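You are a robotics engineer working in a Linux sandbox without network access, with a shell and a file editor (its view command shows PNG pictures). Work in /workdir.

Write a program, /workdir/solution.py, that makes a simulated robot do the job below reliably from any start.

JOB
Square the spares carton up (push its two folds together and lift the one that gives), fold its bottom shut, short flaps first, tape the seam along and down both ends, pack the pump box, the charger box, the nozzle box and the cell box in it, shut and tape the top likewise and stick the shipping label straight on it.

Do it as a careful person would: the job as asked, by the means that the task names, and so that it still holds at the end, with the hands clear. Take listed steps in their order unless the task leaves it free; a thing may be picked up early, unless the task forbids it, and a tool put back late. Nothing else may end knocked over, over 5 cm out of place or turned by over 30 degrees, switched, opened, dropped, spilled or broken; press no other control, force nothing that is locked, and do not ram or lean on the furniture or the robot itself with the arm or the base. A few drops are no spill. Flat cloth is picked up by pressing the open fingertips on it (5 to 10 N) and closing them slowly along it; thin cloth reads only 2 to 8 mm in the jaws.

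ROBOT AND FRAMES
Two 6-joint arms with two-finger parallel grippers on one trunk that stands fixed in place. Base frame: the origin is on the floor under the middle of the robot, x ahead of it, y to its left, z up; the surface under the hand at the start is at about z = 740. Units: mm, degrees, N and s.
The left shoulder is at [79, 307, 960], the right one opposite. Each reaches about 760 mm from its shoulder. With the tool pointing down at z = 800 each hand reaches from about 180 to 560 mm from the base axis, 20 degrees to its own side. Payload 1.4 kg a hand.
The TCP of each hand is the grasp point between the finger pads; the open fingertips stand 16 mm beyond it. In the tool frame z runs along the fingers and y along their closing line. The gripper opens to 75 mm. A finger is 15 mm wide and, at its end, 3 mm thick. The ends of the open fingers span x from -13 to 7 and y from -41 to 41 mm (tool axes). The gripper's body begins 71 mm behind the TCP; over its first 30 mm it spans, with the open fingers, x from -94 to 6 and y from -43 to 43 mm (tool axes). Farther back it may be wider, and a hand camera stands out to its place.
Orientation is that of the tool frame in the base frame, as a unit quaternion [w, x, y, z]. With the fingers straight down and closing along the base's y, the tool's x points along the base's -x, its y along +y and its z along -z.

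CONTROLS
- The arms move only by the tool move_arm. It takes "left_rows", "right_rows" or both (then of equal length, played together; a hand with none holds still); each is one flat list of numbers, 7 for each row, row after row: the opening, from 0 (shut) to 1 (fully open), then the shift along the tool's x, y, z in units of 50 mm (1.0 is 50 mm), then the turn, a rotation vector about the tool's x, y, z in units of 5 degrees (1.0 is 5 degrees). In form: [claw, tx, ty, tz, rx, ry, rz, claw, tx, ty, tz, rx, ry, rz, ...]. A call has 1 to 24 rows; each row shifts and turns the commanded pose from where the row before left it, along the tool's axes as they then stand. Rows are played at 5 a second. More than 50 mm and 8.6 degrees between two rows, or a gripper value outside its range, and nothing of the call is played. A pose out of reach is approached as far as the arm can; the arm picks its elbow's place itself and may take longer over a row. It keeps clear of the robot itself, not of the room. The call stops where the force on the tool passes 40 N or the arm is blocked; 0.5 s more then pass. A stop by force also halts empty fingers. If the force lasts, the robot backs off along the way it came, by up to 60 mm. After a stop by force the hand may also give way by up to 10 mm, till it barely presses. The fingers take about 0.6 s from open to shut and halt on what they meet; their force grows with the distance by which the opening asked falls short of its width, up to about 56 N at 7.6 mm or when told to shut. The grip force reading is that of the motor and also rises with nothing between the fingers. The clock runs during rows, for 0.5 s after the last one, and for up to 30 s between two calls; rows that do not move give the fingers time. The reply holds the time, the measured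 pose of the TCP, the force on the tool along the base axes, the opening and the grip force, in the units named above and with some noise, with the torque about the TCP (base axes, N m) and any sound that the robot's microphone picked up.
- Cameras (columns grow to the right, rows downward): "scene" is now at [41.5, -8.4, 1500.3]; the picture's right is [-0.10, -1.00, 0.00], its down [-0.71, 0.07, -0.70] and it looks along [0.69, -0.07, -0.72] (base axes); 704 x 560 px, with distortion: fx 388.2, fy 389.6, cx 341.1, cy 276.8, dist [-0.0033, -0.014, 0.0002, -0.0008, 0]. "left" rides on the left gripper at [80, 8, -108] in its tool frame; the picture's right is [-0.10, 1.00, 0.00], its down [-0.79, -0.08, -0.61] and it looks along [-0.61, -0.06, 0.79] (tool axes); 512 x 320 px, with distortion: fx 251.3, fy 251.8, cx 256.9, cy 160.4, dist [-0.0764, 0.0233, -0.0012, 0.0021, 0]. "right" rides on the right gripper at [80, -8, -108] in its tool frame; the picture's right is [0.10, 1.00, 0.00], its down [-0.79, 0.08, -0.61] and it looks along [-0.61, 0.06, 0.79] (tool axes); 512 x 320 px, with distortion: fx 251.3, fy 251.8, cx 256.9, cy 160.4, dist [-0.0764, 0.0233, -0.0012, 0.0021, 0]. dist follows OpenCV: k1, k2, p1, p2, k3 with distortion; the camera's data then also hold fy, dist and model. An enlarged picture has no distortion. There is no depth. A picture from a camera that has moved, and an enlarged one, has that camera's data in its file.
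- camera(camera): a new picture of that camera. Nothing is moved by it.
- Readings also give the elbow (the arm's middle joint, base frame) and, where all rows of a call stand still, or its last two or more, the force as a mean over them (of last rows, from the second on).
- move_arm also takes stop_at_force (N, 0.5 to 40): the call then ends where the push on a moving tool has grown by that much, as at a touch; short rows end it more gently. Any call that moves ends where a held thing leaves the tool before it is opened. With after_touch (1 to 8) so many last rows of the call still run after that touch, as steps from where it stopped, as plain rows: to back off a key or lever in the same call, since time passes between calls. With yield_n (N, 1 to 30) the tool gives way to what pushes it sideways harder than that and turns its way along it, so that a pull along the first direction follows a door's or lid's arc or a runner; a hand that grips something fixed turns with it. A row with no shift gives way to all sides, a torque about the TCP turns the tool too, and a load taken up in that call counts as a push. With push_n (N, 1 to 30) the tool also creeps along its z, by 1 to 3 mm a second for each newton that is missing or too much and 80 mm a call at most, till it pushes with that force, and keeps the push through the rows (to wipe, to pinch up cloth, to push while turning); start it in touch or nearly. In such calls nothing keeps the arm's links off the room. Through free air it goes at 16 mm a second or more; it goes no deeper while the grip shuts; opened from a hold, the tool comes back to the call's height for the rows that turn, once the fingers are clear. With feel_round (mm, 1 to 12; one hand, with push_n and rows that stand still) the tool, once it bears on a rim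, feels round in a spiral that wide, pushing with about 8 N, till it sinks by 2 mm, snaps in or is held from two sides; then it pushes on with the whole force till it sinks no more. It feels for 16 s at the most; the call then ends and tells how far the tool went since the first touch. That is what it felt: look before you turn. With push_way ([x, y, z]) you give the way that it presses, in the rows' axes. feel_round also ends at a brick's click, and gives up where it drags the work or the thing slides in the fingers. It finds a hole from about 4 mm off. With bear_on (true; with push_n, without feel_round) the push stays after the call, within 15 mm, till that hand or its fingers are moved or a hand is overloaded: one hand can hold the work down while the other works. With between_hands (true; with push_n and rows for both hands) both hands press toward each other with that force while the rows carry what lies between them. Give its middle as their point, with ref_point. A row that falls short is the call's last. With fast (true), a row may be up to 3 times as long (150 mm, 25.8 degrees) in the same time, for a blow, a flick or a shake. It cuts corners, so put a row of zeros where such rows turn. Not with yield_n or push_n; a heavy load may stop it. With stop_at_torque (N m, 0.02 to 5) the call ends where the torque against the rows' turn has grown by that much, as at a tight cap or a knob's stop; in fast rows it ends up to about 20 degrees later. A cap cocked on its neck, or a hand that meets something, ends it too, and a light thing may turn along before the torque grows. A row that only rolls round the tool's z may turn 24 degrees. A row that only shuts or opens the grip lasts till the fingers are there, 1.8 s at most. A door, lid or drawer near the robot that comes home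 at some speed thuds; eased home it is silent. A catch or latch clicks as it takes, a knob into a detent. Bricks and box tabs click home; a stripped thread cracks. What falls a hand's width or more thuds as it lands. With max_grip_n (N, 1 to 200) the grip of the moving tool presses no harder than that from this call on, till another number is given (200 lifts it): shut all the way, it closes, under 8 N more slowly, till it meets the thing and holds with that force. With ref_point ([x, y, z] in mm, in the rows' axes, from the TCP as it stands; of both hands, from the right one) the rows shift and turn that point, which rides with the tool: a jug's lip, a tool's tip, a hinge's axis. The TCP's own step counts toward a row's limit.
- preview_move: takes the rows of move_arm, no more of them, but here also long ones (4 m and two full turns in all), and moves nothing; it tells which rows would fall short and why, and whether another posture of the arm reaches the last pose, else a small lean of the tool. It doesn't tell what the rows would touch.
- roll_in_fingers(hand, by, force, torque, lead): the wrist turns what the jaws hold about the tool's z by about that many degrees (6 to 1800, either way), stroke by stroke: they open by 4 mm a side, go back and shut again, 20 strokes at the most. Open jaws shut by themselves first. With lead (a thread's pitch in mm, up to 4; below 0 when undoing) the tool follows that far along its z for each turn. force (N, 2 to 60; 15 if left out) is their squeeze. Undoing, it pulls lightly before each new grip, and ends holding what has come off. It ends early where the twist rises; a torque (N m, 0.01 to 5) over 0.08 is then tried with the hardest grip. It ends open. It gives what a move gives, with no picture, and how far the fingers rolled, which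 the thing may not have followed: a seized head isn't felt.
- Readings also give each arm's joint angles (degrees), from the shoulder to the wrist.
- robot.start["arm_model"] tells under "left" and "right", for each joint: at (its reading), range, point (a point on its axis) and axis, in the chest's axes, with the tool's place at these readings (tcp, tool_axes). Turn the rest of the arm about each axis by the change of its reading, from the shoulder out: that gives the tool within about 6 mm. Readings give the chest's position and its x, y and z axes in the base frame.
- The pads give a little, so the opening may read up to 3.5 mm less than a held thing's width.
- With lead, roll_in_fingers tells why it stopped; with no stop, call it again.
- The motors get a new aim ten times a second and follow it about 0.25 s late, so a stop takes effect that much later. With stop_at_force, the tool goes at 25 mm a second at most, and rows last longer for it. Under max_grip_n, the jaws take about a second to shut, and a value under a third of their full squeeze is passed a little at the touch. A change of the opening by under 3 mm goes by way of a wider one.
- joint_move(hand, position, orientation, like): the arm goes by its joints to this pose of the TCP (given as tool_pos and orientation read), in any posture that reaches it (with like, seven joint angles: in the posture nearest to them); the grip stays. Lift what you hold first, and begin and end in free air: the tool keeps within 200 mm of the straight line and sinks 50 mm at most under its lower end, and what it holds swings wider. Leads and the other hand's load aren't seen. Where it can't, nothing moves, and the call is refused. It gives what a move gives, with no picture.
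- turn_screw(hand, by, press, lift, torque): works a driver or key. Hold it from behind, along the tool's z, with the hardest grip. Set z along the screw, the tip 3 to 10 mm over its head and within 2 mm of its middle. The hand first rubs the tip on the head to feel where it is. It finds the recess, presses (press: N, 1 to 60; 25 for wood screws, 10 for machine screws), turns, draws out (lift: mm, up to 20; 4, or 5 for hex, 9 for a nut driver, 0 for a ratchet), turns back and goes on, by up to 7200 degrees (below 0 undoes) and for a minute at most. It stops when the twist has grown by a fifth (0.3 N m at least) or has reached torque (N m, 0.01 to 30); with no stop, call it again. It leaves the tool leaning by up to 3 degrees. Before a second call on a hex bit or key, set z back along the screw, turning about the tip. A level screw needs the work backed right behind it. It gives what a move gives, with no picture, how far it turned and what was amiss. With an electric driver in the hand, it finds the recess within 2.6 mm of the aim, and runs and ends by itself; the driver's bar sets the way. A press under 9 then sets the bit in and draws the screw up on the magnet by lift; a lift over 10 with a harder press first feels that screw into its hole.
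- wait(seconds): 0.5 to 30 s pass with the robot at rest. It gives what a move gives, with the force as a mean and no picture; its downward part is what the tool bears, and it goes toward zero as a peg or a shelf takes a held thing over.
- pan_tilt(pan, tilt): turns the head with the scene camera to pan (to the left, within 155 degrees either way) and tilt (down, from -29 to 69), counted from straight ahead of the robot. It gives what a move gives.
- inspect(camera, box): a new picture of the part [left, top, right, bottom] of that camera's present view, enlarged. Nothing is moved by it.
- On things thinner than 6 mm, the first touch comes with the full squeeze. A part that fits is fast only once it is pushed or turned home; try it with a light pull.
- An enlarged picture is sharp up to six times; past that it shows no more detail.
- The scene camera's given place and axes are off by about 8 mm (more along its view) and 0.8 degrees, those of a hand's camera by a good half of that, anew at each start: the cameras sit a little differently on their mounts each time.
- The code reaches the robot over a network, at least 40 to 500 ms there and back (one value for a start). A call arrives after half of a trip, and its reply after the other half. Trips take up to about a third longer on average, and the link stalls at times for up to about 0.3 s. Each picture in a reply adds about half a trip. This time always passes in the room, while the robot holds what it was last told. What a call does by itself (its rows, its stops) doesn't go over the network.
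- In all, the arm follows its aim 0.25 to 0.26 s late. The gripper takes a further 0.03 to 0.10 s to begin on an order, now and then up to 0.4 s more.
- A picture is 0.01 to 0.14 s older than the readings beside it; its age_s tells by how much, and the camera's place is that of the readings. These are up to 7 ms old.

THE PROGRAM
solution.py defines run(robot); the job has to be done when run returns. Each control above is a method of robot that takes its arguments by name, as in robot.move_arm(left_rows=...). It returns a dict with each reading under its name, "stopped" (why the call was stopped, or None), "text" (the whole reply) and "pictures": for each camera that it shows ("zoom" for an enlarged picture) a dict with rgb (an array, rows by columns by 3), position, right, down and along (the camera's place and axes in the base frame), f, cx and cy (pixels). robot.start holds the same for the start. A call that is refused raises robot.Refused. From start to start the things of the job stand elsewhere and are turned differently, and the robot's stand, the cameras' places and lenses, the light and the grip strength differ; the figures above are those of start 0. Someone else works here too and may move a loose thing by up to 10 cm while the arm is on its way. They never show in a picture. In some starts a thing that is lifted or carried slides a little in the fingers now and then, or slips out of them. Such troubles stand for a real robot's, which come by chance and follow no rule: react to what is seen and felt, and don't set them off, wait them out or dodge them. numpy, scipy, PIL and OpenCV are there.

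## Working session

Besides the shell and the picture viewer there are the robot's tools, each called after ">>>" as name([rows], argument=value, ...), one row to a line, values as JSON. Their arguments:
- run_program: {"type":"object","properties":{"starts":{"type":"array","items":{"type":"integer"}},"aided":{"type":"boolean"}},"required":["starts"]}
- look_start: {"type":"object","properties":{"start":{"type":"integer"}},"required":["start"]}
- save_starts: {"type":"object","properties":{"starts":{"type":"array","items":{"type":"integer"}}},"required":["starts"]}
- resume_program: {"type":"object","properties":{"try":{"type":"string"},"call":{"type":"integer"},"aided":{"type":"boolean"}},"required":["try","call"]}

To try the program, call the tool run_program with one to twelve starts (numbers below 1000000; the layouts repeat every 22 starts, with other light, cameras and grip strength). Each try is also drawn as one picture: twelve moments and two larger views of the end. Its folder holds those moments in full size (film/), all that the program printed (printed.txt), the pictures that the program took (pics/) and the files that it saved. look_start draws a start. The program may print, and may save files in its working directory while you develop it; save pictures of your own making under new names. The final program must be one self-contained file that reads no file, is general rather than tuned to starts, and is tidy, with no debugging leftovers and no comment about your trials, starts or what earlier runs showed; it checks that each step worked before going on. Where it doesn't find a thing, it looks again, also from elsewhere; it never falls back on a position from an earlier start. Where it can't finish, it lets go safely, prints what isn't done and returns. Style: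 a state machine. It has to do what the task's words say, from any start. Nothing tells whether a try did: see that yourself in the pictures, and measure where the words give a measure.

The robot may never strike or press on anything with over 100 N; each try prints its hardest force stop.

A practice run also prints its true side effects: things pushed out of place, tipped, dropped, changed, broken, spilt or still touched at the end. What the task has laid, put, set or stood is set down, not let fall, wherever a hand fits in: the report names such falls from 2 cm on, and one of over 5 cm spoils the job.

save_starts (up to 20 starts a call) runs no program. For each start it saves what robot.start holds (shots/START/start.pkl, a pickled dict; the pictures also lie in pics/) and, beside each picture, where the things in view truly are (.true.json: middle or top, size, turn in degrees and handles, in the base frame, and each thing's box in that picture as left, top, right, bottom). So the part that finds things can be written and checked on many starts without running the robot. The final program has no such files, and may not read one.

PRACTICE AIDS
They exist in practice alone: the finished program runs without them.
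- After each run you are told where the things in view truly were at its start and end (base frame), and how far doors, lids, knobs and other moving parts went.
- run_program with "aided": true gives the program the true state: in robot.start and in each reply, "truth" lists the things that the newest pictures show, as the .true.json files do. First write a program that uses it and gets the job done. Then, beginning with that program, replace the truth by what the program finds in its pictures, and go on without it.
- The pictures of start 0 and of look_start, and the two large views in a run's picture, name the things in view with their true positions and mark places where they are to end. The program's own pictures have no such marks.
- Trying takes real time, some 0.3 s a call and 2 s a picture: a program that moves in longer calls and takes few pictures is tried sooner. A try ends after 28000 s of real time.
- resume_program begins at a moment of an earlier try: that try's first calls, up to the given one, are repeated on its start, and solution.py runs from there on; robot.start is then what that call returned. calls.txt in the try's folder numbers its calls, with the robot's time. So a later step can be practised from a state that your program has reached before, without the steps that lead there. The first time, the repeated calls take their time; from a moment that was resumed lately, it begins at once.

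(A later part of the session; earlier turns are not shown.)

```bash
cd /workdir; for s in 5 9 4; do echo "#### $s"; awk '/== pop_open/{f=1} f' runs/092_start$s/log.txt | grep -v "^== \|see tube\|^cha\|^noz\|^pum\|^cel\|missing" | head -17 | cut -c1-200 | sed 's/the force on the tool passed its limit//'; done
```

```text
#### 5
  plan pop 0 l 0.84 (-19,45)-(-19,45) r 1.41 (49,38)-(49,38)
    pop 0 3 415.9 -1.2 l tip[442.7 -30.8 747.7] F[ 3.5 -5.1 -5.3] lag 14/3/2 r tip[ 535.4 -436.2  752.3] F[-0.7  2.1  0.3] lag 15/3/2 [476.0, -149.0, 742.0] y-78 t0 
    pop 0 9 411.3 -0.7 l tip[442.9 -32.8 748.2] F[  4.4 -10.4  -7.6] lag 41/9/6 r tip[ 534.7 -433.6  752.8] F[-1.4  7.7  0.1] lag 49/11/6 [476.0, -150.0, 742.0] y-78 t0 
  !! stop 330.5 stopped in row 13 (left hand):  at 40 [0.2, 0.7, -0.7] [-1.6, 0.1, 0.2]
pop_open: stopped in row 13 (left hand):  at 40 N (the readings are from after the stop); the commanded pose is now the measured one
  plan pop 0 l 1.03 (-17,40)-(-17,40) r 1.37 (49,38)-(49,38)
    pop 0 3 401.8 0.0 l tip[444.  -37.6 753.8] F[ 2.6 -2.5 -3.9] lag 5/1/1 r tip[ 534.3 -429.1  750.9] F[ 0.   2.2 -0.2] lag 12/3/1 [477.0, -142.0, 742.0] y-78 t0 lw=3.5
    pop 0 9 329.1 0.1 l tip[435.1 -66.5 761.3] F[ 1.1 -1.4 -1.9] lag 2/0/0 r tip[ 515.7 -385.5  751. ] F[-0.6  0.7  0.7] lag 5/1/1 [457.0, -100.0, 742.0] y-77 t0 lw=4.2
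pop_open: a finger has slipped off its fold
  plan pop -34 l 0.44 (-50,52)-(-50,52) r 1.14 (66,45)-(66,45)
    pop 0 3 435.6 1.1 l tip[382.9  44.6 742.2] F[ 18.6 -15.2 -25.3] lag 41/9/7 r tip[ 474.5 -381.2  752.7] F[-0.2  0.8  0.2] lag 5/1/1 [454.0, -90.0, 742.0] y-78 t0 lw=6.1
  !! stop 423.7 stopped in row 3 (left hand):  at 40  [-0.9, 0.3, 1.8] [-0.4, -0.6, -0.8]
pop_open: stopped in row 3 (left hand):  at 40 N (the readings are from after the stop); the commanded pose is now the measured one
  plan pop -68 l 0.20 (-39,53)-(-39,53) r 1.04 (83,60)-(83,60)
  !! stop 465.1 stopped in row 7 (left hand):  at 42  [0.1, 0.7, 1.0] [-0.5, -0.1, 1.2]
pop_open: stopped in row 7 (left hand):  at 42 N (the readings are from after the stop); the commanded pose is now the measured one
  plan pop -34 l 1.33 (-39,53)-(-39,53) r 0.90 (75,58)-(75,58)
#### 9
  plan pop -68 l 0.90 (-34,40)-(-34,40) r 1.06 (66,60)-(66,60)
  !! stop 365.3 stopped in row 6 (left hand):  at 40  [1.6, -1.6, 0.0] [-3.5, 2.4, 1.2]
pop_open: stopped in row 6 (left hand):  at 40 N (the readings are from after the stop); the commanded pose is now the measured one
  plan pop -68 l 0.98 (-34,40)-(-34,40) r 1.06 (66,60)-(66,60)
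  !! stop 411.3 stopped in row 4 (left hand):  at 40  [0.0, 0.5, 0.1] [-0.9, 1.4, -0.1]
pop_open: stopped in row 4 (left hand):  at 40 N (the readings are from after the stop); the commanded pose is now the measured one
  plan pop -68 l 0.88 (-34,40)-(-34,40) r 1.06 (66,60)-(66,60)
  !! stop 457.0 stopped in row 4 (left hand):  at 40  [-0.8, 0.3, 0.5] [-1.8, 1.9, 0.6]
pop_open: stopped in row 4 (left hand):  at 40 N (the readings are from after the stop); the commanded pose is now the measured one
  plan pop -68 l 0.92 (-34,40)-(-34,40) r 1.07 (66,60)-(66,60)
  !! stop 503.5 stopped in row 7 (left hand):  at 40  [-0.2, -0.6, 0.2] [-2.0, 1.9, 0.9]
pop_open: stopped in row 7 (left hand):  at 40 N (the readings are from after the stop); the commanded pose is now the measured one
  plan pop -68 l 0.90 (-34,40)-(-34,40) r 1.06 (66,60)-(66,60)
  !! stop 549.2 stopped in row 4 (left hand):  at 40  [0.6, 0.2, -1.9] [-1.8, 1.6, -0.4]
pop_open: stopped in row 4 (left hand):  at 40 N (the readings are from after the stop); the commanded pose is now the measured one
  plan pop -68 l 0.92 (-34,40)-(-34,40) r 1.06 (66,60)-(66,60)
  !! stop 594.7 stopped in row 3 (left hand):  at 40  [-0.2, 0.3, 0.2] [-0.7, 0.6, 0.5]
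#### 4
  plan pop 34 l 0.73 (-42,46)-(-42,46) r 1.67 (57,38)-(57,38)
pop_open: the gun is in the way
  plan pop 34 l 0.73 (-42,46)-(-42,46) r 1.70 (57,38)-(57,38)
  !! stop 413.8 stopped in row 7 (left hand):  at 42  [1.0, 1.5, 1.2] [-2.1, 0.7, 0.8]
pop_open: stopped in row 7 (left hand):  at 42 N (the readings are from after the stop); the commanded pose is now the measured one
  plan pop 34 l 0.75 (-42,46)-(-42,46) r 1.69 (57,38)-(57,38)
  !! stop 459.8 stopped in row 6 (left hand):  at 41  [0.9, 1.2, 2.2] [-0.9, 0.3, -0.1]
pop_open: stopped in row 6 (left hand):  at 41 N (the readings are from after the stop); the commanded pose is now the measured one
  plan pop 34 l 0.77 (-42,46)-(-42,46) r 1.68 (54,35)-(54,35)
  !! stop 505.6 stopped in row 6 (left hand):  at 42  [0.7, 0.5, 1.1] [-0.9, 0.7, 0.8]
pop_open: stopped in row 6 (left hand):  at 42 N (the readings are from after the stop); the commanded pose is now the measured one
  plan pop 34 l 0.81 (-36,49)-(-36,49) r 1.69 (57,38)-(57,38)
    pop 0 3 439.9 1.3 l tip[345.1  -6.7 742. ] F[ 11.  -18.3 -23.7] lag 40/9/10 r tip[ 426.2 -439.   749.9] F[-0.2  1.7 -0.2] lag 10/2/1 [340.0, -158.0, 746.0] y-78 t2 
    pop 0 9 398.1 10.2 l tip[344.8  -8.1 742.4] F[ 11.6 -23.5 -26.3] lag 64/14/13 r tip[ 407.6 -400.9  758.8] F[ 0.4  0.3 -0.1] lag 1/0/0 [339.0, -158.0, 746.0] y-78 t2 
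    pop 30 14.0 310.3 89.1 l tip[355.  -79.4 769.6] F[-0.1  0.4 -0.1] lag 4/1/0 r tip[ 400.2 -378.7  837.7] F[ 0.3  0.  -0.3] lag 2/0/1 [342.0, -190.0, 746.0] y-80 t2 
    pop 45 3 364.1 118.9 l tip[358.2 -48.5 749. ] F[-0.9  1.3  1.8] lag 4/0/1 r tip[ 413.5 -388.4  867.5] F[ 0.7  0.4 -0.6] lag 2/0/1 [342.0, -190.0, 746.0] y-80 t2 
    pop 20 0 410.9 60.9 l tip[356.3 -36.5 741.9] F[-0.4  1.3  0. ] lag 13/2/1 r tip[ 429.  -435.3  809.5] F[ 0.5  0.  -0.9] lag 4/0/1 [342.0, -190.0, 746.0] y-80 t2 
```

```bash
cd /workdir; for s in 7 8 10 11 14 17 21; do echo "#### $s $(grep 'plan pop' runs/092_start$s/log.txt | tail -1)"; grep "^    pop" runs/092_start$s/log.txt | awk '{printf "%s/%s h%s %s | ", $2,$3,$5,($NF ~ /lw/)?$NF:""}' | cut -c1-170; echo; done; grep -n "stopped in row" runs/092_start9/calls.txt | head -3 | cut -c1-400
```

```text
#### 7   plan pop 0 l 0.54 (-77,67)-(-77,67) r 0.79 (37,38)-(37,38)
0/3 h-2.3  | 0/3 h1.3  | 0/3 h0.5  | 0/9 h0.9  | 30/14.0 h83.3 lw=31.3 | 36/11.0 h101.1 lw=39.7 | 42/10.0 h115.6 lw=46.6 | 48/9.0 h128.2 lw=52.9 | 54/8.0 h137.0 lw=58.5 |

#### 8   plan pop 34 l 0.43 (-30,49)-(-30,49) r 2.76 (41,38)-(41,38)
0/3 h-0.2  | 0/9 h-0.1  | 30/14.0 h82.8 lw=31.9 | 36/11.0 h99.5 lw=38.7 | 42/10.0 h112.9 lw=44.9 | 48/9.0 h125.4 lw=51.1 | 54/8.0 h136.3 lw=57.6 | 60/3.0 h142.1 lw=59.3 |

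#### 10   plan pop 0 l 0.31 (-88,67)-(-88,67) r 1.06 (38,38)-(38,38)
0/3 h-3.0  | 0/3 h-0.5  | 0/9 h0.2  | 30/14.0 h82.5 lw=31.5 | 36/11.0 h100.1 lw=39.1 | 42/10.0 h115.5 lw=46.2 | 48/9.0 h128.0 lw=52.6 | 54/8.0 h139.3 lw=59.2 | 60/3.0 h14

#### 11   plan pop 0 l 0.10 (-60,63)-(-60,63) r 0.11 (43,49)-(43,49)
0/3 h-1.2  | 0/9 h-0.2  | 30/14.0 h83.0 lw=31.8 | 36/11.0 h100.2 lw=38.9 | 42/10.0 h113.8 lw=45.1 | 48/9.0 h128.3 lw=52.4 | 54/8.0 h138.0 lw=58.2 | 60/3.0 h140.4 lw=59 | 

#### 14   plan pop -68 l 1.83 (-49,60)-(-49,60) r 0.98 (72,60)-(72,60)
0/3 h0.5  | 0/9 h2.7  | 30/14.0 h82.2 lw=31.2 | 36/11.0 h100.9 lw=39.3 | 42/10.0 h113.8 lw=45.3 | 48/9.0 h126.4 lw=51.9 | 54/8.0 h136.0 lw=57.5 | 60/3.0 h142.8 lw=57.3 | 

#### 17   plan pop 0 l 0.18 (-71,60)-(-71,60) r 1.30 (72,60)-(72,60)
0/3 h1.0  | 0/9 h1.1  | 30/14.0 h86.0 lw=32.1 | 36/11.0 h102.4 lw=39.4 | 42/10.0 h115.1 lw=45.4 | 48/9.0 h127.2 lw=51.6 | 54/8.0 h138.5 lw=58.1 | 60/3.0 h144.8 lw=58.8 | 

#### 21   plan pop -68 l 0.35 (-38,53)-(-38,53) r 0.23 (71,60)-(71,60)
0/3 h-1.2  | 0/9 h0.4  | 30/14.0 h79.1 lw=30.1 | 36/11.0 h96.7 lw=37.4 | 42/10.0 h111.0 lw=44 | 48/9.0 h124.7 lw=51 | 54/8.0 h135.0 lw=56.8 | 60/3.0 h141.8 lw=57.3 | 60/3
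```

```bash
cd /workdir; ls; wc -l src/*; ls runs | tail -20
```

```text
__pycache__
dev
log.txt
pics
runs
shots
solution.py
src
start0
   120 src/1_geom.py
   268 src/2_arm.py
   248 src/3_things.py
   118 src/4_body.py
   504 src/5_eyes.py
  1286 src/6_job.py
  2544 total
088_start3
088_start4
088_start5
088_start6
088_start7
088_start8
088_start9
089_start9
090_start9
091_start9
092_start10
092_start11
092_start14
092_start17
092_start21
092_start4
092_start5
092_start7
092_start8
092_start9
```

```bash
cd /workdir; cat src/1_geom.py src/2_arm.py
```

```text
"""Squares the spares carton up, shuts and tapes its bottom, packs it, shuts and tapes its top, labels it.

The job is a state machine (class Job). Each state looks with the head camera, plans the hands' poses
against a model of the room, acts, and looks again to see whether the step worked.
Units: mm, degrees, N; base frame unless said otherwise.
"""
import copy
import itertools
import math
import re
from collections import Counter, namedtuple

import cv2
import numpy as np
from scipy.optimize import least_squares, minimize
from scipy.sparse.csgraph import dijkstra
from scipy.spatial.distance import cdist
from scipy.spatial.transform import Rotation

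# ---------------------------------------------------------------------------------------------- geometry

EYE = np.eye(3)
AHEAD, LEFT, UP = EYE
TABLE_Z = 740.0

Block = namedtuple("Block", "centre axes half")


class Trouble(Exception):
    """A step did not go as it should."""


def vec(*parts):
    return np.array(parts, float)


def unit(v):
    v = np.asarray(v, float)
    return v / np.linalg.norm(v, axis=-1, keepdims=True)


def cos_sin(degrees):
    return np.cos(np.radians(degrees)), np.sin(np.radians(degrees))


def wrap(degrees, period=360):
    return (degrees + period / 2) % period - period / 2


def heading(v):
    return math.degrees(math.atan2(v[1], v[0]))


def turn(axis, degrees):
    """Rotation about an axis; an array of angles gives an array of rotations."""
    x, y, z = unit(axis)
    cross = np.array([[0, -z, y], [z, 0, -x], [-y, x, 0]])
    c, s = cos_sin(np.asarray(degrees, float)[..., None, None])
    return EYE + s * cross + (1 - c) * (cross @ cross)


def yawed(degrees):
    return turn(UP, degrees)


def rotation_vector(axes):
    return np.degrees(Rotation.from_matrix(axes).as_rotvec())


def rotation_of(vector):
    return Rotation.from_rotvec(np.radians(vector)).as_matrix()


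def tool_axes(pointing, closing):
    """Tool frame whose fingers lie along pointing and close as nearly as may be along closing."""
    z = unit(pointing)
    y = unit(closing - z * (closing @ z))
    return np.column_stack([np.cross(y, z), y, z])


def string_of_balls(start, end, count, radius):
    """Balls (x, y, z, radius) along a line; start and end may be arrays of points."""
    share = np.linspace(0, 1, count)[:, None]
    centres = np.asarray(start, float)[..., None, :] * (1 - share) + np.asarray(end, float)[..., None, :] * share
    return np.concatenate([centres, np.full(centres.shape[:-1] + (1,), float(radius))], -1)


def placed(balls, origin, axes):
    """Balls given in a frame, moved to where that frame (or each of an array of frames) stands."""
    centres = balls[:, :3] @ np.swapaxes(axes, -1, -2) + origin[..., None, :]
    return np.concatenate([centres, np.broadcast_to(balls[:, 3:], centres.shape[:-1] + (1,))], -1)


def gaps_to_blocks(balls, blocks):
    """Each ball's distance from the nearest block, below zero inside one."""
    nearest = np.full(balls.shape[:-1], 1e3, np.float32)
    points = balls[..., :3].astype(np.float32).reshape(-1, 3).T
    for block in blocks:
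        axes = block.axes.T.astype(np.float32)
        out = np.abs(axes @ points - (axes @ block.centre)[:, None].astype(np.float32))
        out -= block.half[:, None].astype(np.float32)
        gap = np.sqrt((np.maximum(out, 0) ** 2).sum(0)) + np.minimum(out.max(0), 0)
        np.minimum(nearest, gap.reshape(nearest.shape), out=nearest)
    return nearest - balls[..., 3]


def thinned(balls):
    """Fewer balls that fill about the same room."""
    balls = balls.reshape(-1, 4)
    balls = balls[np.argsort(-balls[:, 3])]
    return balls[np.unique((balls[:, :3] // 24).astype(int), axis=0, return_index=True)[1]] + vec(0, 0, 0, 4)


def gaps_to_balls(balls, others):
    """Each ball's distance from the nearest of the other balls."""
    points = balls[..., :3].reshape(-1, 3)
    gaps = [(cdist(part, others[:, :3]) - others[:, 3]).min(1) for part in np.array_split(points, 1 + len(points) // 2000)]
    return np.concatenate(gaps).reshape(balls.shape[:-1]) - balls[..., 3]


# ---------------------------------------------------------------------------------------------- the arms

JOINT_LOW = vec(-148, -88, 26, -88, 2, -118)
JOINT_HIGH = vec(173, 118, 175, 88, 178, 118)
JOINT_STIFFNESS = vec(80, 80, 80, 10, 10, 10)  # N m per radian
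WRIST_GIVE = 10.5  # where the fourth joint stays much farther than this from its aim, the arm counts as blocked
JOINT_TRAVEL = vec(1.0, 0.9, 0.7, 0.5, 0.4, 0.25)  # how much a degree of each joint counts in a route
ARM_DOUBT = vec(5, 5, 4, 0.5, 0.5, 0.8, 0.8, 0.8, 1.8, 1.8, 1.5)  # the usual size of Arm.correct's errors
UPPER_ARM, FOREARM, WRIST, HAND = vec(0, 0, 264), vec(245, 0, 60), vec(74, 0, 0), vec(166.3, 0, -44)
LEVEL = np.array([[0, 0, 1], [0, 1, 0], [-1, 0, 0.0]])  # tool axes with the fingers pointing ahead
FINGERTIP = vec(0, 0, 13.5)
TIP_HALF = vec(6, 3, 0)  # half the size of the shut fingertips
FULL_OPENING = 75.0
FINGER_EDGES = unit([(0, 0.3, -1), (0, -0.3, -1), (-0.97, 0.3, -1), (-0.97, -0.3, -1)])  # from the tip; they are slippery
TRUNK = [Block(vec(-100, 0, 600), EYE, vec(260, 440, 293)), Block(vec(-35, 0, 1200), EYE, vec(30, 35, 310)),
         Block(vec(10, 0, 1490), EYE, vec(55, 70, 50))]

Load = namedtuple("Load", "balls weight middle width", defaults=(0.0,))  # what a hand holds, in the tool frame
NO_LOAD = Load(np.zeros((0, 4)), 0.0, np.zeros(3))

# One moment of a contact: the fingertip (or the finger named by finger, -1 or 1 along the tool's y) lies
# on point and pushes with force; into is the direction into the surface.
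# how tells whether any part of the finger will do, only its tip, or only its tip so square on that it grips.
ANYHOW, BY_TIP, GRIPPING = range(3)
Touch = namedtuple("Touch", "point into force blocks opening finger how", defaults=(0.0, 0, BY_TIP))
Plan = namedtuple("Plan", "free pressing touches cost")  # joint angles without and with the push


def hand_balls(side, opening):
    """The gripper in the tool frame, without the last 14 mm of its fingers."""
    parts = [string_of_balls((-44, 0, -110), (-44, 0, -166), 2, 35),
             string_of_balls((15, 0, -118), (55, 8 * side, -118), 3, 8), [[82, 8 * side, -116, 18]]]
    for x in (-4, -44, -84):
        parts += [string_of_balls((x, -38, z), (x, 38, z), 2, 10) for z in (-68, -91)]
    outline = np.vstack([np.linspace((6, 2), (6, -58), 7), np.linspace((-19, 2), (-90, -58), 9),
                         np.linspace((-12, -12), (-40, -54), 4)])
    x, z = outline.T
    for y in (-1, 1):
        parts.append(np.column_stack([x, y * (opening / 2 + 3 + (16 - z) * 0.31), z, 0 * z]))
        if opening > 10:
            parts.append(np.column_stack([x, y * opening / 2 + 0 * z, z, 0 * z])[:16:2])
    return np.vstack(parts)


class Arm:
    """One arm: its geometry, what it was last told and what it holds."""

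    def __init__(self, name):
        self.name = name
        self.side = 1 if name == "left" else -1
        self.correct(np.zeros(len(ARM_DOUBT)))
        self.told = self.read = None
        self.opening = FULL_OPENING
        self.width = FULL_OPENING
        self.load = NO_LOAD

    def correct(self, errors):
        """Takes over how the arm differs from its drawing: its base's shift and tilt, its joints' zeros."""
        self.base = vec(60, 300 * self.side, 960) + errors[:3]
        self.tilt = rotation_of(vec(*errors[3:5], 0))
        self.offsets = errors[5:]

    def chain(self, q):
        """The tool's place and axes, the joints' places and the joints' axes."""
        q = q + self.offsets
        way = -self.side
        axes = self.tilt @ yawed(way * q[..., 0])
        hinge = axes[..., 1]
        shoulder = self.base + axes @ vec(20, 0, 0)
        axes = axes @ turn(LEFT, q[..., 1])
        elbow = shoulder + axes @ UPPER_ARM
        axes = axes @ turn(LEFT, q[..., 2] - 90)
        wrist = elbow + axes @ FOREARM
        axes = axes @ turn(LEFT, q[..., 3])
        knuckle, swing = wrist + axes @ WRIST, -way * axes[..., 2]
        axes = axes @ yawed(-way * (q[..., 4] - 90)) @ turn(AHEAD, way * q[..., 5])
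        points = [self.base + 0 * elbow, shoulder, elbow, wrist, knuckle, knuckle]
        lines = [way * UP + 0 * elbow, hinge, hinge, hinge, swing, way * axes[..., 0]]
        return knuckle + axes @ HAND, axes @ LEVEL, np.stack(points, -2), np.stack(lines, -2)

    def pose(self, q=None):
        return self.chain(self.read if q is None else q)[:2]

    def tip(self, q=None):
        place, axes = self.pose(q)
        return place + axes @ FINGERTIP

    def joints(self, place, axes):
        """Joint angles for poses; for a pose out of reach the elbow comes out straight, past its limit."""
        way = -self.side
        knuckle = (place - axes @ (LEVEL.T @ HAND) - self.base) @ self.tilt
        swing = np.degrees(np.arctan2(knuckle[..., 1], knuckle[..., 0]))
        rest = yawed(-swing) @ self.tilt.T @ axes @ LEVEL.T
        bend = np.degrees(np.arcsin(np.clip(rest[..., 1, 0], -1, 1)))
        pitch = np.degrees(np.arctan2(-rest[..., 2, 0], rest[..., 0, 0]))
        roll = np.degrees(np.arctan2(-rest[..., 1, 2], rest[..., 1, 1]))
        c, s = cos_sin(pitch)
        out = np.hypot(knuckle[..., 0], knuckle[..., 1]) - 20 - WRIST[0] * c
        high = knuckle[..., 2] + WRIST[0] * s
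        span, upper, fore = np.hypot(out, high), UPPER_ARM[2], np.linalg.norm(FOREARM)

        def corner(a, b, opposite):
            return np.degrees(np.arccos(np.clip((a * a + b * b - opposite * opposite) / (2 * a * b), -1, 1)))

        lift = np.degrees(np.arctan2(out, high)) - corner(upper, span, fore)
        elbow = 180 - corner(upper, fore, span) + math.degrees(math.atan2(FOREARM[2], FOREARM[0]))
        q = np.stack([way * swing, lift, elbow, wrap(pitch - lift - elbow + 90), 90 - way * bend, way * roll], -1)
        return q - self.offsets

    @staticmethod
    def play_left(q):
        """Degrees to the nearest joint limit."""
        return np.minimum(q - JOINT_LOW, JOINT_HIGH - q).min(-1)

    def give(self, q, point, force):
        """How far the soft joints give way when the hand exerts force at point."""
        _, _, points, lines = self.chain(q)
        torque = (np.cross(np.asarray(point)[..., None, :] - points, force) * lines).sum(-1) / 1000
        return np.degrees(torque / JOINT_STIFFNESS)

    def bearing(self, q):
        """What has to be told for the arm to stand at q with its load."""
        place, axes = self.pose(q)
        return q + self.give(q, place + axes @ self.load.middle, UP * self.load.weight)

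    def push(self, point):
        """The force exerted at point, reckoned from how far the joints have given way."""
        weight = 1 / vec(0.4, 0.4, 0.4, 0.06, 0.06, 0.06) * np.radians(JOINT_STIFFNESS)
        each = np.column_stack([self.give(self.read, point, force) * weight for force in EYE])
        return np.linalg.lstsq(each, (self.told - self.bearing(self.read)) * weight, rcond=None)[0]

    def balls(self, q=None, opening=None, loaded=True):
        """The arm and its load as balls, and for each the share of the usual clearance that it needs."""
        place, axes, points, lines = self.chain(self.read if q is None else q)
        hand = hand_balls(self.side, self.width if opening is None else opening)
        elbow, wrist, knuckle = (points[..., k, :] for k in (2, 3, 4))
        outward, upward = lines[..., 3, :] * self.side, lines[..., 4, :] * self.side  # the wrist's motors stand out so
        balls = np.concatenate([placed(np.vstack([hand, self.load.balls]) if loaded else hand, place, axes),
                                string_of_balls(knuckle + upward * 46, knuckle + upward * 72, 2, 31),
                                string_of_balls(knuckle, wrist + outward * 32, 2, 35),
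                                string_of_balls(wrist, elbow + np.cross(wrist - elbow, lines[..., 3, :]) / 6, 6, 42)], -2)
        need = np.ones(balls.shape[-2])
        need[:len(hand)] = np.minimum(1, 0.1 + (16 - hand[:, 2]) / 100)
        return balls, need

    def clearance(self, q, blocks, others=None, opening=None):
        """Distance from the blocks and, less a wider berth, from the other arm's balls."""
        balls, need = self.balls(q, opening)
        gap = (gaps_to_blocks(balls, list(blocks) + TRUNK) / need).min(-1)
        if others is not None:
            gap = np.minimum(gap, (gaps_to_balls(balls, others) / need).min(-1) - 15)
        return gap

    def berth(self, q, blocks, others):
        """Like clearance, but the plain distance of any part, the fingertips too."""
        tips = string_of_balls(FINGERTIP - LEFT * self.width / 2, FINGERTIP + LEFT * self.width / 2, 2, 5)
        balls = np.concatenate([self.balls(q)[0], placed(tips, *self.pose(q))], -2)
        return np.minimum(gaps_to_blocks(balls, list(blocks) + TRUNK), gaps_to_balls(balls, others) - 15).min(-1)

    def any_axes(self, near):
        """A spread of the tool orientations that this arm can take near a point."""
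        bend, pitch, roll = np.array(list(itertools.product(range(-77, 78, 11), range(-10, 111, 10),
                                                            range(-110, 111, 20)))).T
        return yawed(heading(near - self.base)) @ turn(LEFT, pitch) @ yawed(bend) @ turn(AHEAD, roll) @ LEVEL

    def cost(self, free, pressing, blocks, others=None, opening=None, wanted=True):
        """How tight each of some postures is: well under 1 is roomy, 5 is touching or at a joint's limit."""
        play = np.minimum(self.play_left(free), self.play_left(pressing))
        cost = np.full(play.shape, 1e6)
        able = (play > 0) & wanted
        if able.any():
            gap = self.clearance(free[able], blocks, others, opening)
            twist = (pressing - free)[able]
            cost[able] = (np.exp(np.minimum((11 - gap) / 7, 12)) + np.exp((5 - play[able]) / 4)
                          + (twist ** 2).sum(-1) / 2000 + np.clip(np.abs(twist[..., 3]) - WRIST_GIVE + 1, 0, 10) / 2.5)
        return cost

    def touching(self, touch, axes):
        """Joint angles, without and with the push, for a touch made with the tool turned to axes."""
        tip = touch.point - touch.into * (np.abs(touch.into @ axes) @ TIP_HALF)[..., None]
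        free = self.joints(tip - axes @ (FINGERTIP + vec(0, touch.finger * touch.opening / 2, 0)), axes)
        return free, free + self.give(free, tip, touch.force)

    def plan(self, touches, choices=None, others=None, swivel=24):
        """The roomiest run of tool orientations for a run of touches.

        choices holds the orientations allowed (one array, or one for each touch, matched by index), others
        the other arm's balls at each touch; the choice changes by swivel degrees a touch at the most.
        """
        if choices is None:
            choices = self.any_axes(touches[len(touches) // 2].point)
        if np.ndim(choices) == 3:
            choices = [choices] * len(touches)
        flat = choices[0].reshape(-1, 9)
        total, came_from, postures = None, [], []
        for k, touch in enumerate(touches):
            postures.append(self.touching(touch, choices[k]))
            cost = np.zeros(len(choices[k]))
            if touch.how != ANYHOW:
                rake = np.degrees(np.arcsin((-touch.into @ choices[k] @ FINGER_EDGES.T).min(-1)))
                cost += np.exp((10 - rake) / 6)
            if touch.how == GRIPPING:
                slant = np.degrees(np.arccos(choices[k][..., 2] @ touch.into * 0.9999))
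                cost += np.exp(np.minimum(slant - 33, 50) / 5)
            cost += self.cost(*postures[-1], touch.blocks, None if others is None else others[k], touch.opening,
                              cost < 8)
            if total is not None:
                best = np.argsort(total)[:300]
                apart = np.degrees(np.arccos(np.clip((flat @ flat[best].T - 1) / 2, -1, 1)))
                ways = total[best] + np.where(apart <= swivel + 0.5, 0.15 * (apart / 20) ** 2, 1e6)
                came_from.append(best[ways.argmin(1)])
                cost = cost + ways.min(1)
            total = cost
        picks = [int(total.argmin())]
        for back in reversed(came_from):
            picks.insert(0, back[picks[0]])
        return Plan(*(np.array([postures[k][part][i] for k, i in enumerate(picks)]) for part in (0, 1)),
                    touches, float(total.min()) / len(touches))

    def shifted(self, q, shift):
        place, axes = self.pose(q)
        return self.joints(place + shift, axes)

    def nudged(self, q, shift):
        """Like shifted for a short way, but with the wrist kept still."""
        place, _, points, lines = self.chain(q)
        rates = np.cross(lines[:3], place - points[:3]).T
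        return q + np.append(np.degrees(np.linalg.solve(rates, shift)), np.zeros(3))

    def route(self, goal, blocks, others):
        """Joint angles that lead from where the arm is to goal, clear of everything; None if there are none."""
        ends = np.array([np.clip(self.read, JOINT_LOW, JOINT_HIGH), goal])
        end_places, end_gaps = self.pose(ends)[0], self.berth(ends, blocks, others)

        def clear(q):
            near = cdist(self.pose(q)[0], end_places) * 0.15 + end_gaps - 1.5
            return self.berth(q, blocks, others) >= np.minimum(22, near.min(1))

        def leg_clear(a, b):
            return clear(np.linspace(a, b, 2 + int(np.abs((b - a) * JOINT_TRAVEL).max() / 1.5))).all()

        if leg_clear(*ends):
            return ends[1:]
        chance = np.random.default_rng(0)
        for spread in (22, 45):
            between = ends[0] + (ends[1] - ends[0]) * chance.uniform(-0.1, 1.1, (500, 1)).clip(0, 1)
            between = between + chance.normal(0, spread, (500, 6)) * chance.uniform(0.3, 1, (500, 1))
            between = between[self.play_left(between) > 3]
            nodes = np.vstack([ends, between[clear(between)][:160]])
            lengths = cdist(nodes * JOINT_TRAVEL, nodes * JOINT_TRAVEL) + 6
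            known = set()
            for _ in range(400):
                before = dijkstra(lengths, indices=0, return_predecessors=True)[1]
                if before[1] < 0:
                    break
                way = [1]
                while way[0]:
                    way.insert(0, before[way[0]])
                for a, b in zip(way, way[1:]):
                    if (a, b) not in known and not leg_clear(nodes[a], nodes[b]):
                        lengths[a, b] = lengths[b, a] = 0
                        break
                    known.add((a, b))
                else:
                    return nodes[way[1:]]
        return None
```

```bash
cd /workdir; cat src/3_things.py src/4_body.py
```

```text
# ---------------------------------------------------------------------------------------------- the things

HALF_LENGTH, HALF_WIDTH, HALF_HEIGHT = 121.75, 86.75, 50.75  # the carton, to the middle of its card
CARD = 3.5
FLAP = 86.0
SHORT_HINGE = 47.0
SIDES = {"left": (0, 1), "right": (0, -1), "far": (1, 0), "near": (-1, 0)}  # outward, across and along
SHORT_FLAPS, LONG_FLAPS = ("left", "right"), ("far", "near")


def sheet(start, end, reach):
    """The four corners of a sheet that reaches out from the edge start-end."""
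    return np.array([start, end, end + reach, start + reach])


def sheet_block(corners):
    first, second = corners[1] - corners[0], corners[3] - corners[0]
    axes = np.column_stack([unit(first), unit(second), unit(np.cross(first, second))])
    return Block(corners.mean(0), axes, vec(np.linalg.norm(first), np.linalg.norm(second), CARD) / 2)


class Tube:
    """The carton as it lies on one long wall, from flat (angle 0) to square (angle 90); its far end may be shut."""

    def __init__(self, x, y, yaw, angle, shut=False):
        self.foot = vec(x, y, TABLE_Z + CARD / 2)  # the middle of the wall that lies on the table
        self.yaw, self.angle, self.shut = yaw, angle, shut
        self.ahead, self.along = yawed(yaw)[:, 0], yawed(yaw)[:, 1]

    def bent(self, angle, shove=0.0):
        """The same at another angle, and shoved to the right."""
        return Tube(*(self.foot - self.along * shove)[:2], self.yaw, angle)

    def slope(self):
        c, s = cos_sin(self.angle)
        return UP * s - self.along * c

    def on_wall(self, side, up):
        """A point on the outside of the left (1) or right (-1) wall, and the direction into that wall."""
        into = side * np.cross(self.ahead, self.slope())
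        return self.foot + self.along * side * HALF_LENGTH + self.slope() * up - into * CARD / 2, into

    def sheets(self):
        low = [self.foot + self.along * side * HALF_LENGTH for side in (1, -1)]
        high = [corner + self.slope() * 2 * HALF_WIDTH + UP * max(0, CARD - self.angle / 4) for corner in low]
        walls = ((low[0], low[1], HALF_HEIGHT), (high[0], high[1], HALF_HEIGHT),
                 (low[0], high[0], SHORT_HINGE), (low[1], high[1], SHORT_HINGE))
        return [sheet(a - self.ahead * (hinge + FLAP), b - self.ahead * (hinge + FLAP),
                      self.ahead * (2 * hinge + FLAP * (2 - self.shut))) for a, b, hinge in walls]

    def blocks(self):
        return [sheet_block(corners) for corners in self.sheets()]

    def middle(self):
        return self.foot + self.slope() * HALF_WIDTH


class Carton:
    """The squared carton standing on its lower flaps (stilts) or on its shut bottom.

    flaps holds how far each upper flap is folded inward; yaw 0 puts the seam along the base's y, and skew
    is how far the end walls are out of square.
    """

    def __init__(self, x, y, yaw, stilts, flaps=None, skew=0.0):
        self.yaw, self.stilts, self.skew = yaw, stilts, skew
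        self.centre = vec(x, y, TABLE_Z + HALF_HEIGHT + (FLAP if stilts else CARD / 2))
        self.axes = yawed(yaw)
        self.across, self.along = yawed(yaw + skew)[:, 0], self.axes[:, 1]
        self.flaps = dict.fromkeys(SIDES, 0.0) | (flaps or {})
        self.top = self.centre + UP * (HALF_HEIGHT + CARD / 2)

    def folded(self, **flaps):
        return Carton(*self.centre[:2], self.yaw, self.stilts, self.flaps | flaps, self.skew)

    def moved(self, x, y, yaw):
        return Carton(x, y, yaw, self.stilts, self.flaps, self.skew)

    def middle(self):
        return self.centre

    def seam_patches(self):
        """Patches along the seam and down the left end, which the tape has to cover."""
        ends = [self.top + self.along * along for along in np.linspace(-112, 112, 5)]
        corner = self.top + self.along * (HALF_LENGTH + CARD / 2)
        return [sheet(a - self.across * 9, a + self.across * 9, b - a)
                for a, b in (*zip(ends, ends[1:]), (corner - UP * 8, corner - UP * 36))]

    def hinge(self, side):
        """The middle of a flap's hinge, the outward direction there, and half the hinge."""
        across, along = SIDES[side]
        middle = self.centre + self.across * across * HALF_WIDTH + self.along * along * HALF_LENGTH
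        if side in SHORT_FLAPS:
            out = vec(-self.across[1], self.across[0], 0) * along
            return middle + UP * SHORT_HINGE, out, self.across * (HALF_WIDTH - CARD)
        return middle + UP * HALF_HEIGHT, self.axes[:, 0] * across, self.along * (HALF_LENGTH - CARD / 2)

    def on_flap(self, side, up, aside=0.0):
        """A point on the outside of a flap, and the direction into the flap."""
        middle, out, half = self.hinge(side)
        c, s = cos_sin(self.flaps[side])
        into = -out * c - UP * s
        return middle + (UP * c - out * s) * up + unit(half) * aside - into * CARD / 2, into

    def flap_sheet(self, side):
        middle, out, half = self.hinge(side)
        c, s = cos_sin(self.flaps[side])
        return sheet(middle - half, middle + half, (UP * c - out * s) * FLAP)

    def wall_sheet(self, side):
        middle = self.hinge(side)[0]
        half = self.across * HALF_WIDTH if side in SHORT_FLAPS else self.along * HALF_LENGTH
        return sheet(middle - half, middle + half, UP * (TABLE_Z - middle[2]))

    def sheets(self):
        return [self.flap_sheet(side) for side in SIDES] + [self.wall_sheet(side) for side in SIDES]

    def blocks(self):
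        return [sheet_block(corners) for corners in self.sheets()]


ROLLER, ROLL = vec(141, -50, 0), vec(31, 8, 0)  # in the gun's own frame
ROLLER_RADIUS = 12.5
GUN_BALLS = np.vstack([string_of_balls(ROLLER - UP * 14, ROLLER + UP * 14, 3, 13), [[112, -32, 0, 22]],
                       [[*(ROLL + yawed(a) @ AHEAD * 27), 29] for a in range(0, 360, 45)],
                       string_of_balls((-15, -17, 0), (-140, -17, 0), 6, 16)])


class Gun:
    """The tape gun as it lies on the table; its own x runs from the handle to the roller."""

    def __init__(self, x, y, yaw):
        self.centre, self.yaw, self.axes = vec(x, y, TABLE_Z + 29), yaw, yawed(yaw)

    def blocks(self):
        parts = ((ROLL, (54, 54, 29)), ((120, -38, 0), (34, 25, 29)), ((-78, -17, 0), (76, 13, 17)))
        return [Block(self.centre + self.axes @ middle, self.axes, vec(*half)) for middle, half in parts]


class Grip:
    """Where the tool sits on a thing, in the thing's own frame; the thing's x leans the fingers, its y is pinched."""

    def __init__(self, place, lean, side, width, load):
        c, s = cos_sin(lean)
        self.place, self.axes, self.width = place, tool_axes(AHEAD * s - UP * c, LEFT * side), width
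        self.load = Load(placed(load.balls, -place @ self.axes, self.axes.T), load.weight,
                         (load.middle - place) @ self.axes, width)

    def tool_pose(self, centre, axes):
        return centre + axes @ self.place, axes @ self.axes

    def thing_pose(self, place, axes):
        axes = axes @ self.axes.T
        return place - axes @ self.place, axes

    def as_found(self, tool_pose, thing_pose):
        grip, (centre, axes) = copy.copy(self), thing_pose
        grip.place, grip.axes = (tool_pose[0] - centre) @ axes, axes.T @ tool_pose[1]
        return grip


GUN_LOAD = Load(GUN_BALLS, 4.8, vec(25, 0, -3))
TAPING_GRIP = Grip(vec(-55, -17, -6), 15, -1, 22, GUN_LOAD)  # with the hand's camera toward the roll
CARRYING_GRIPS = [Grip(vec(-70, -17, -6), lean, 1, 22, GUN_LOAD) for lean in (10, 22, 34)]


def taping_axes(along, tilt):
    """The gun's axes as it rolls along a direction, roller down, its handle tilted forward by tilt."""
    c, s = cos_sin(tilt)
    x, y = -UP * c - along * s, UP * s - along * c
    return np.column_stack([x, y, np.cross(x, y)])


BOX_SIZES = {"pump": vec(105, 36, 34), "charger": vec(85, 46, 34), "nozzle": vec(70, 44, 28), "cell": vec(60, 36, 22)}
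LABEL_SIZE = vec(114, 76)
LABEL_Z = 815.0


def box_block(name, x, y, yaw, floor=TABLE_Z):
    return Block(vec(x, y, floor + BOX_SIZES[name][2] / 2), yawed(yaw), BOX_SIZES[name] / 2)


def box_balls(box):
    """Balls that fill a box, or a box at each of many places."""
    length, width, height = box.half
    radius = min(width, height)
    reach = AHEAD * (length - radius)
    return placed(np.vstack([string_of_balls(LEFT * y - reach, LEFT * y + reach, 4, radius)
                             for y in (width - radius, radius - width)]), box.centre, box.axes)


def some_of(places, index):
    return places._replace(centre=places.centre[index], axes=places.axes[index])


def box_grip(half, lean, side, depth):
    """A grip across the middle of a box of that half size, with the fingertips depth below its top."""
    c, s = cos_sin(lean)
    place = UP * (half[2] - depth) - (AHEAD * s - UP * c) * FINGERTIP[2]
    load = Load(box_balls(Block(np.zeros(3), EYE, half)), half.prod() * 8e-5, np.zeros(3))
    return Grip(place, lean, side, 2 * half[1], load)


def leaning_grips(box):
    return [box_grip(box.half, lean, side, 18) for lean in range(-45, 46, 15) for side in (1, -1)]


def blocks_of(thing):
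    return [thing] if isinstance(thing, Block) else thing.blocks()


def box_corners(block):
    return block.centre + np.array(list(itertools.product((-1, 1), repeat=3))) * block.half @ block.axes.T


def over_table(xs, ys, height):
    """The corners of a space over the table."""
    return np.array(list(itertools.product(xs, ys, (TABLE_Z, TABLE_Z + height))))


def leaflet_blocks(x, y, yaw):
    """The leaflet's easel, from the middle of its foot."""
    leaning = yawed(yaw) @ turn(LEFT, 20)
    return [Block(vec(x, y, TABLE_Z) + leaning @ vec(40, 0, 141), leaning, vec(40, 210, 141))]


def feeder_block(label):
    return Block(label.centre + label.axes @ vec(26, 0, -38), label.axes, vec(59, 60, 37))


def label_block(x, y, yaw, height=LABEL_Z):
    return Block(vec(x, y, height), yawed(yaw), vec(*LABEL_SIZE / 2, 0))


def gun_tape_parts(centre, axes):
    """The corners of the roll, of the tape between it and the roller, of the roller, and of the roller's black end."""
    ribbon = np.array([(77.8, 34.9, 0), (130.2, -56.2, 0)])
    parts = [np.vstack([part - UP * 24, part + UP * 24]) for part in (ROLL + CIRCLE * 54, ribbon, ROLLER + CIRCLE * 13)]
    return [centre + part @ axes.T for part in parts + [ROLLER + CIRCLE * ROLLER_RADIUS + UP * 26]]


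def gun_red_parts(centre, axes):
    """The corners of the roll's hub and of the handle."""
    hub = ROLL + CIRCLE * 35.7 + UP * 27
    handle = np.vstack([vec(x, -17, 0) + CIRCLE[:, (2, 0, 1)] * (0, 13.4, 18.8) for x in (-154, -30)])
    return [centre + part @ axes.T for part in (hub, handle)]


# ---------------------------------------------------------------------------------------------- moving

class Body:
    """Sends joint paths to the robot and keeps its readings."""

    def __init__(self, robot):
        self.robot = robot
        self.left, self.right = self.arms = Arm("left"), Arm("right")
        self.sounds = ""
        self.take(robot.start)
        for arm in self.arms:
            arm.told = arm.read

    def other(self, arm):
        return self.right if arm is self.left else self.left

    def span(self):
        """How far the two hands' fingertips are apart."""
        return np.linalg.norm(self.left.tip() - self.right.tip())

    def take(self, reply):
        for arm in self.arms:
            if arm.name + "_joint angles" in reply:
                arm.read = np.delete(np.array(reply[arm.name + "_joint angles"], float), 2)
                arm.width = reply[arm.name + "_grip_width"]
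        self.sounds += str(reply.get("heard") or "")
        return reply

    def wait(self, seconds):
        self.take(self.robot.wait(seconds=seconds))

    def reset(self, arm):
        """Tells the arm to stand where it is, so that the commanded pose is known again."""
        q = np.clip(arm.read, JOINT_LOW + 1, JOINT_HIGH - 1)
        place, axes = Arm(arm.name).pose(q)
        x, y, z, w = Rotation.from_matrix(axes).as_quat().tolist()
        try:
            self.take(self.robot.joint_move(hand=arm.name, position=place.tolist(), orientation=[w, x, y, z],
                                            like=np.insert(q, 2, 0).tolist()))
        except self.robot.Refused:
            return
        arm.told = q

    @staticmethod
    def rows(arm, joints, opening):
        """move_arm's rows that take the arm's commanded pose through these joint angles."""
        places, axes = Arm(arm.name).pose(np.vstack([arm.told, joints]))
        shifts = np.einsum("ni,nij->nj", np.diff(places, axis=0), axes[:-1]) / 50
        swings = rotation_vector(np.swapaxes(axes[:-1], 1, 2) @ axes[1:]) / 5
        return np.column_stack([np.full(len(shifts), opening / FULL_OPENING), shifts, swings])

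    @staticmethod
    def spread(starts, paths, pace):
        """Cuts paths of equally many legs into rows of about pace mm."""
        rows = {arm: [] for arm in paths}
        for k in range(len(next(iter(paths.values())))):
            legs = {arm: (path[k - 1] if k else starts[arm], path[k]) for arm, path in paths.items()}
            count = 1
            for arm, (a, b) in legs.items():
                places, axes = arm.pose(np.linspace(a, b, 9))
                shift = np.linalg.norm(np.diff(places, axis=0), axis=1).max()
                swing = np.linalg.norm(rotation_vector(np.swapaxes(axes[:-1], 1, 2) @ axes[1:]), axis=1).max()
                count = max(count, math.ceil(8 * max(shift / pace, swing / min(8.0, pace / 3))))
            for arm, (a, b) in legs.items():
                rows[arm].extend(np.linspace(a, b, count + 1)[1:])
        return {arm: np.array(joints) for arm, joints in rows.items()}

    def move(self, paths, pace=15.0, settle=2, jolts=1, **options):
        """Plays joint paths, one for each arm named, together; then stands still for settle rows.

        It goes on after as many stops by force as jolts says.
        """
        paths = {arm: np.clip(np.reshape(path, (-1, 6)), JOINT_LOW + 0.3, JOINT_HIGH - 0.3)
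                 for arm, path in paths.items()}
        left_over = self.spread({arm: arm.told for arm in paths}, paths, pace)
        left_over = {arm: np.vstack([joints] + [joints[-1]] * settle) for arm, joints in left_over.items()}
        while len(next(iter(left_over.values()))):
            rows = {arm.name + "_rows": self.rows(arm, joints[:24], arm.opening).ravel().tolist()
                    for arm, joints in left_over.items()}
            reply = self.take(self.robot.move_arm(**rows, **options))
            for arm, joints in left_over.items():
                arm.told = arm.read if reply["stopped"] else joints[:24][-1]
            if any(arm.width < arm.load.width - 6 for arm in self.arms):
                raise Trouble("what a hand held has slipped from it")
            if reply["stopped"]:
                jolts -= "left the tool" not in reply["stopped"]
                if jolts < 0:
                    raise Trouble(reply["stopped"])
                row = int(reply["stopped"].split("row")[1].split()[0].strip(":,"))
                rest = {arm: joints[min(row, len(joints) - 1):] for arm, joints in left_over.items()}
                left_over = self.spread({arm: arm.told for arm in paths}, rest, pace + 1)
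            elif "out of reach" in reply["text"]:
                for arm in paths:
                    self.reset(arm)
                jolts -= 1
                if jolts < 0 or max(map(float, re.findall(r"short by ([\d.]+) mm", reply["text"])), default=0) > 12:
                    raise Trouble("a pose was out of reach")
                rest = {arm: joints[min(23, len(joints) - 1):] for arm, joints in left_over.items()}
                left_over = self.spread({arm: arm.told for arm in paths}, rest, pace + 1)
            else:
                left_over = {arm: joints[24:] for arm, joints in left_over.items()}

    def grip(self, arm, opening, force=200):
        """Opens or shuts one hand where it stands."""
        arm.opening = opening
        self.move({arm: arm.told}, settle=6 if force < 200 else 4, max_grip_n=force)

    def trim(self, arm, q, rounds=2):
        """Goes to q in free air and takes out the sag of the joints; tells how far off it had to aim."""
        self.move({arm: arm.bearing(q)})
        for _ in range(rounds):
            miss = arm.pose(q)[0] - arm.pose()[0]
            if np.linalg.norm(miss) < 1.5:
                break
            self.move({arm: arm.shifted(arm.told, miss.clip(-12, 12))})
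        return arm.pose(arm.told)[0] - arm.pose(arm.bearing(q))[0]
```

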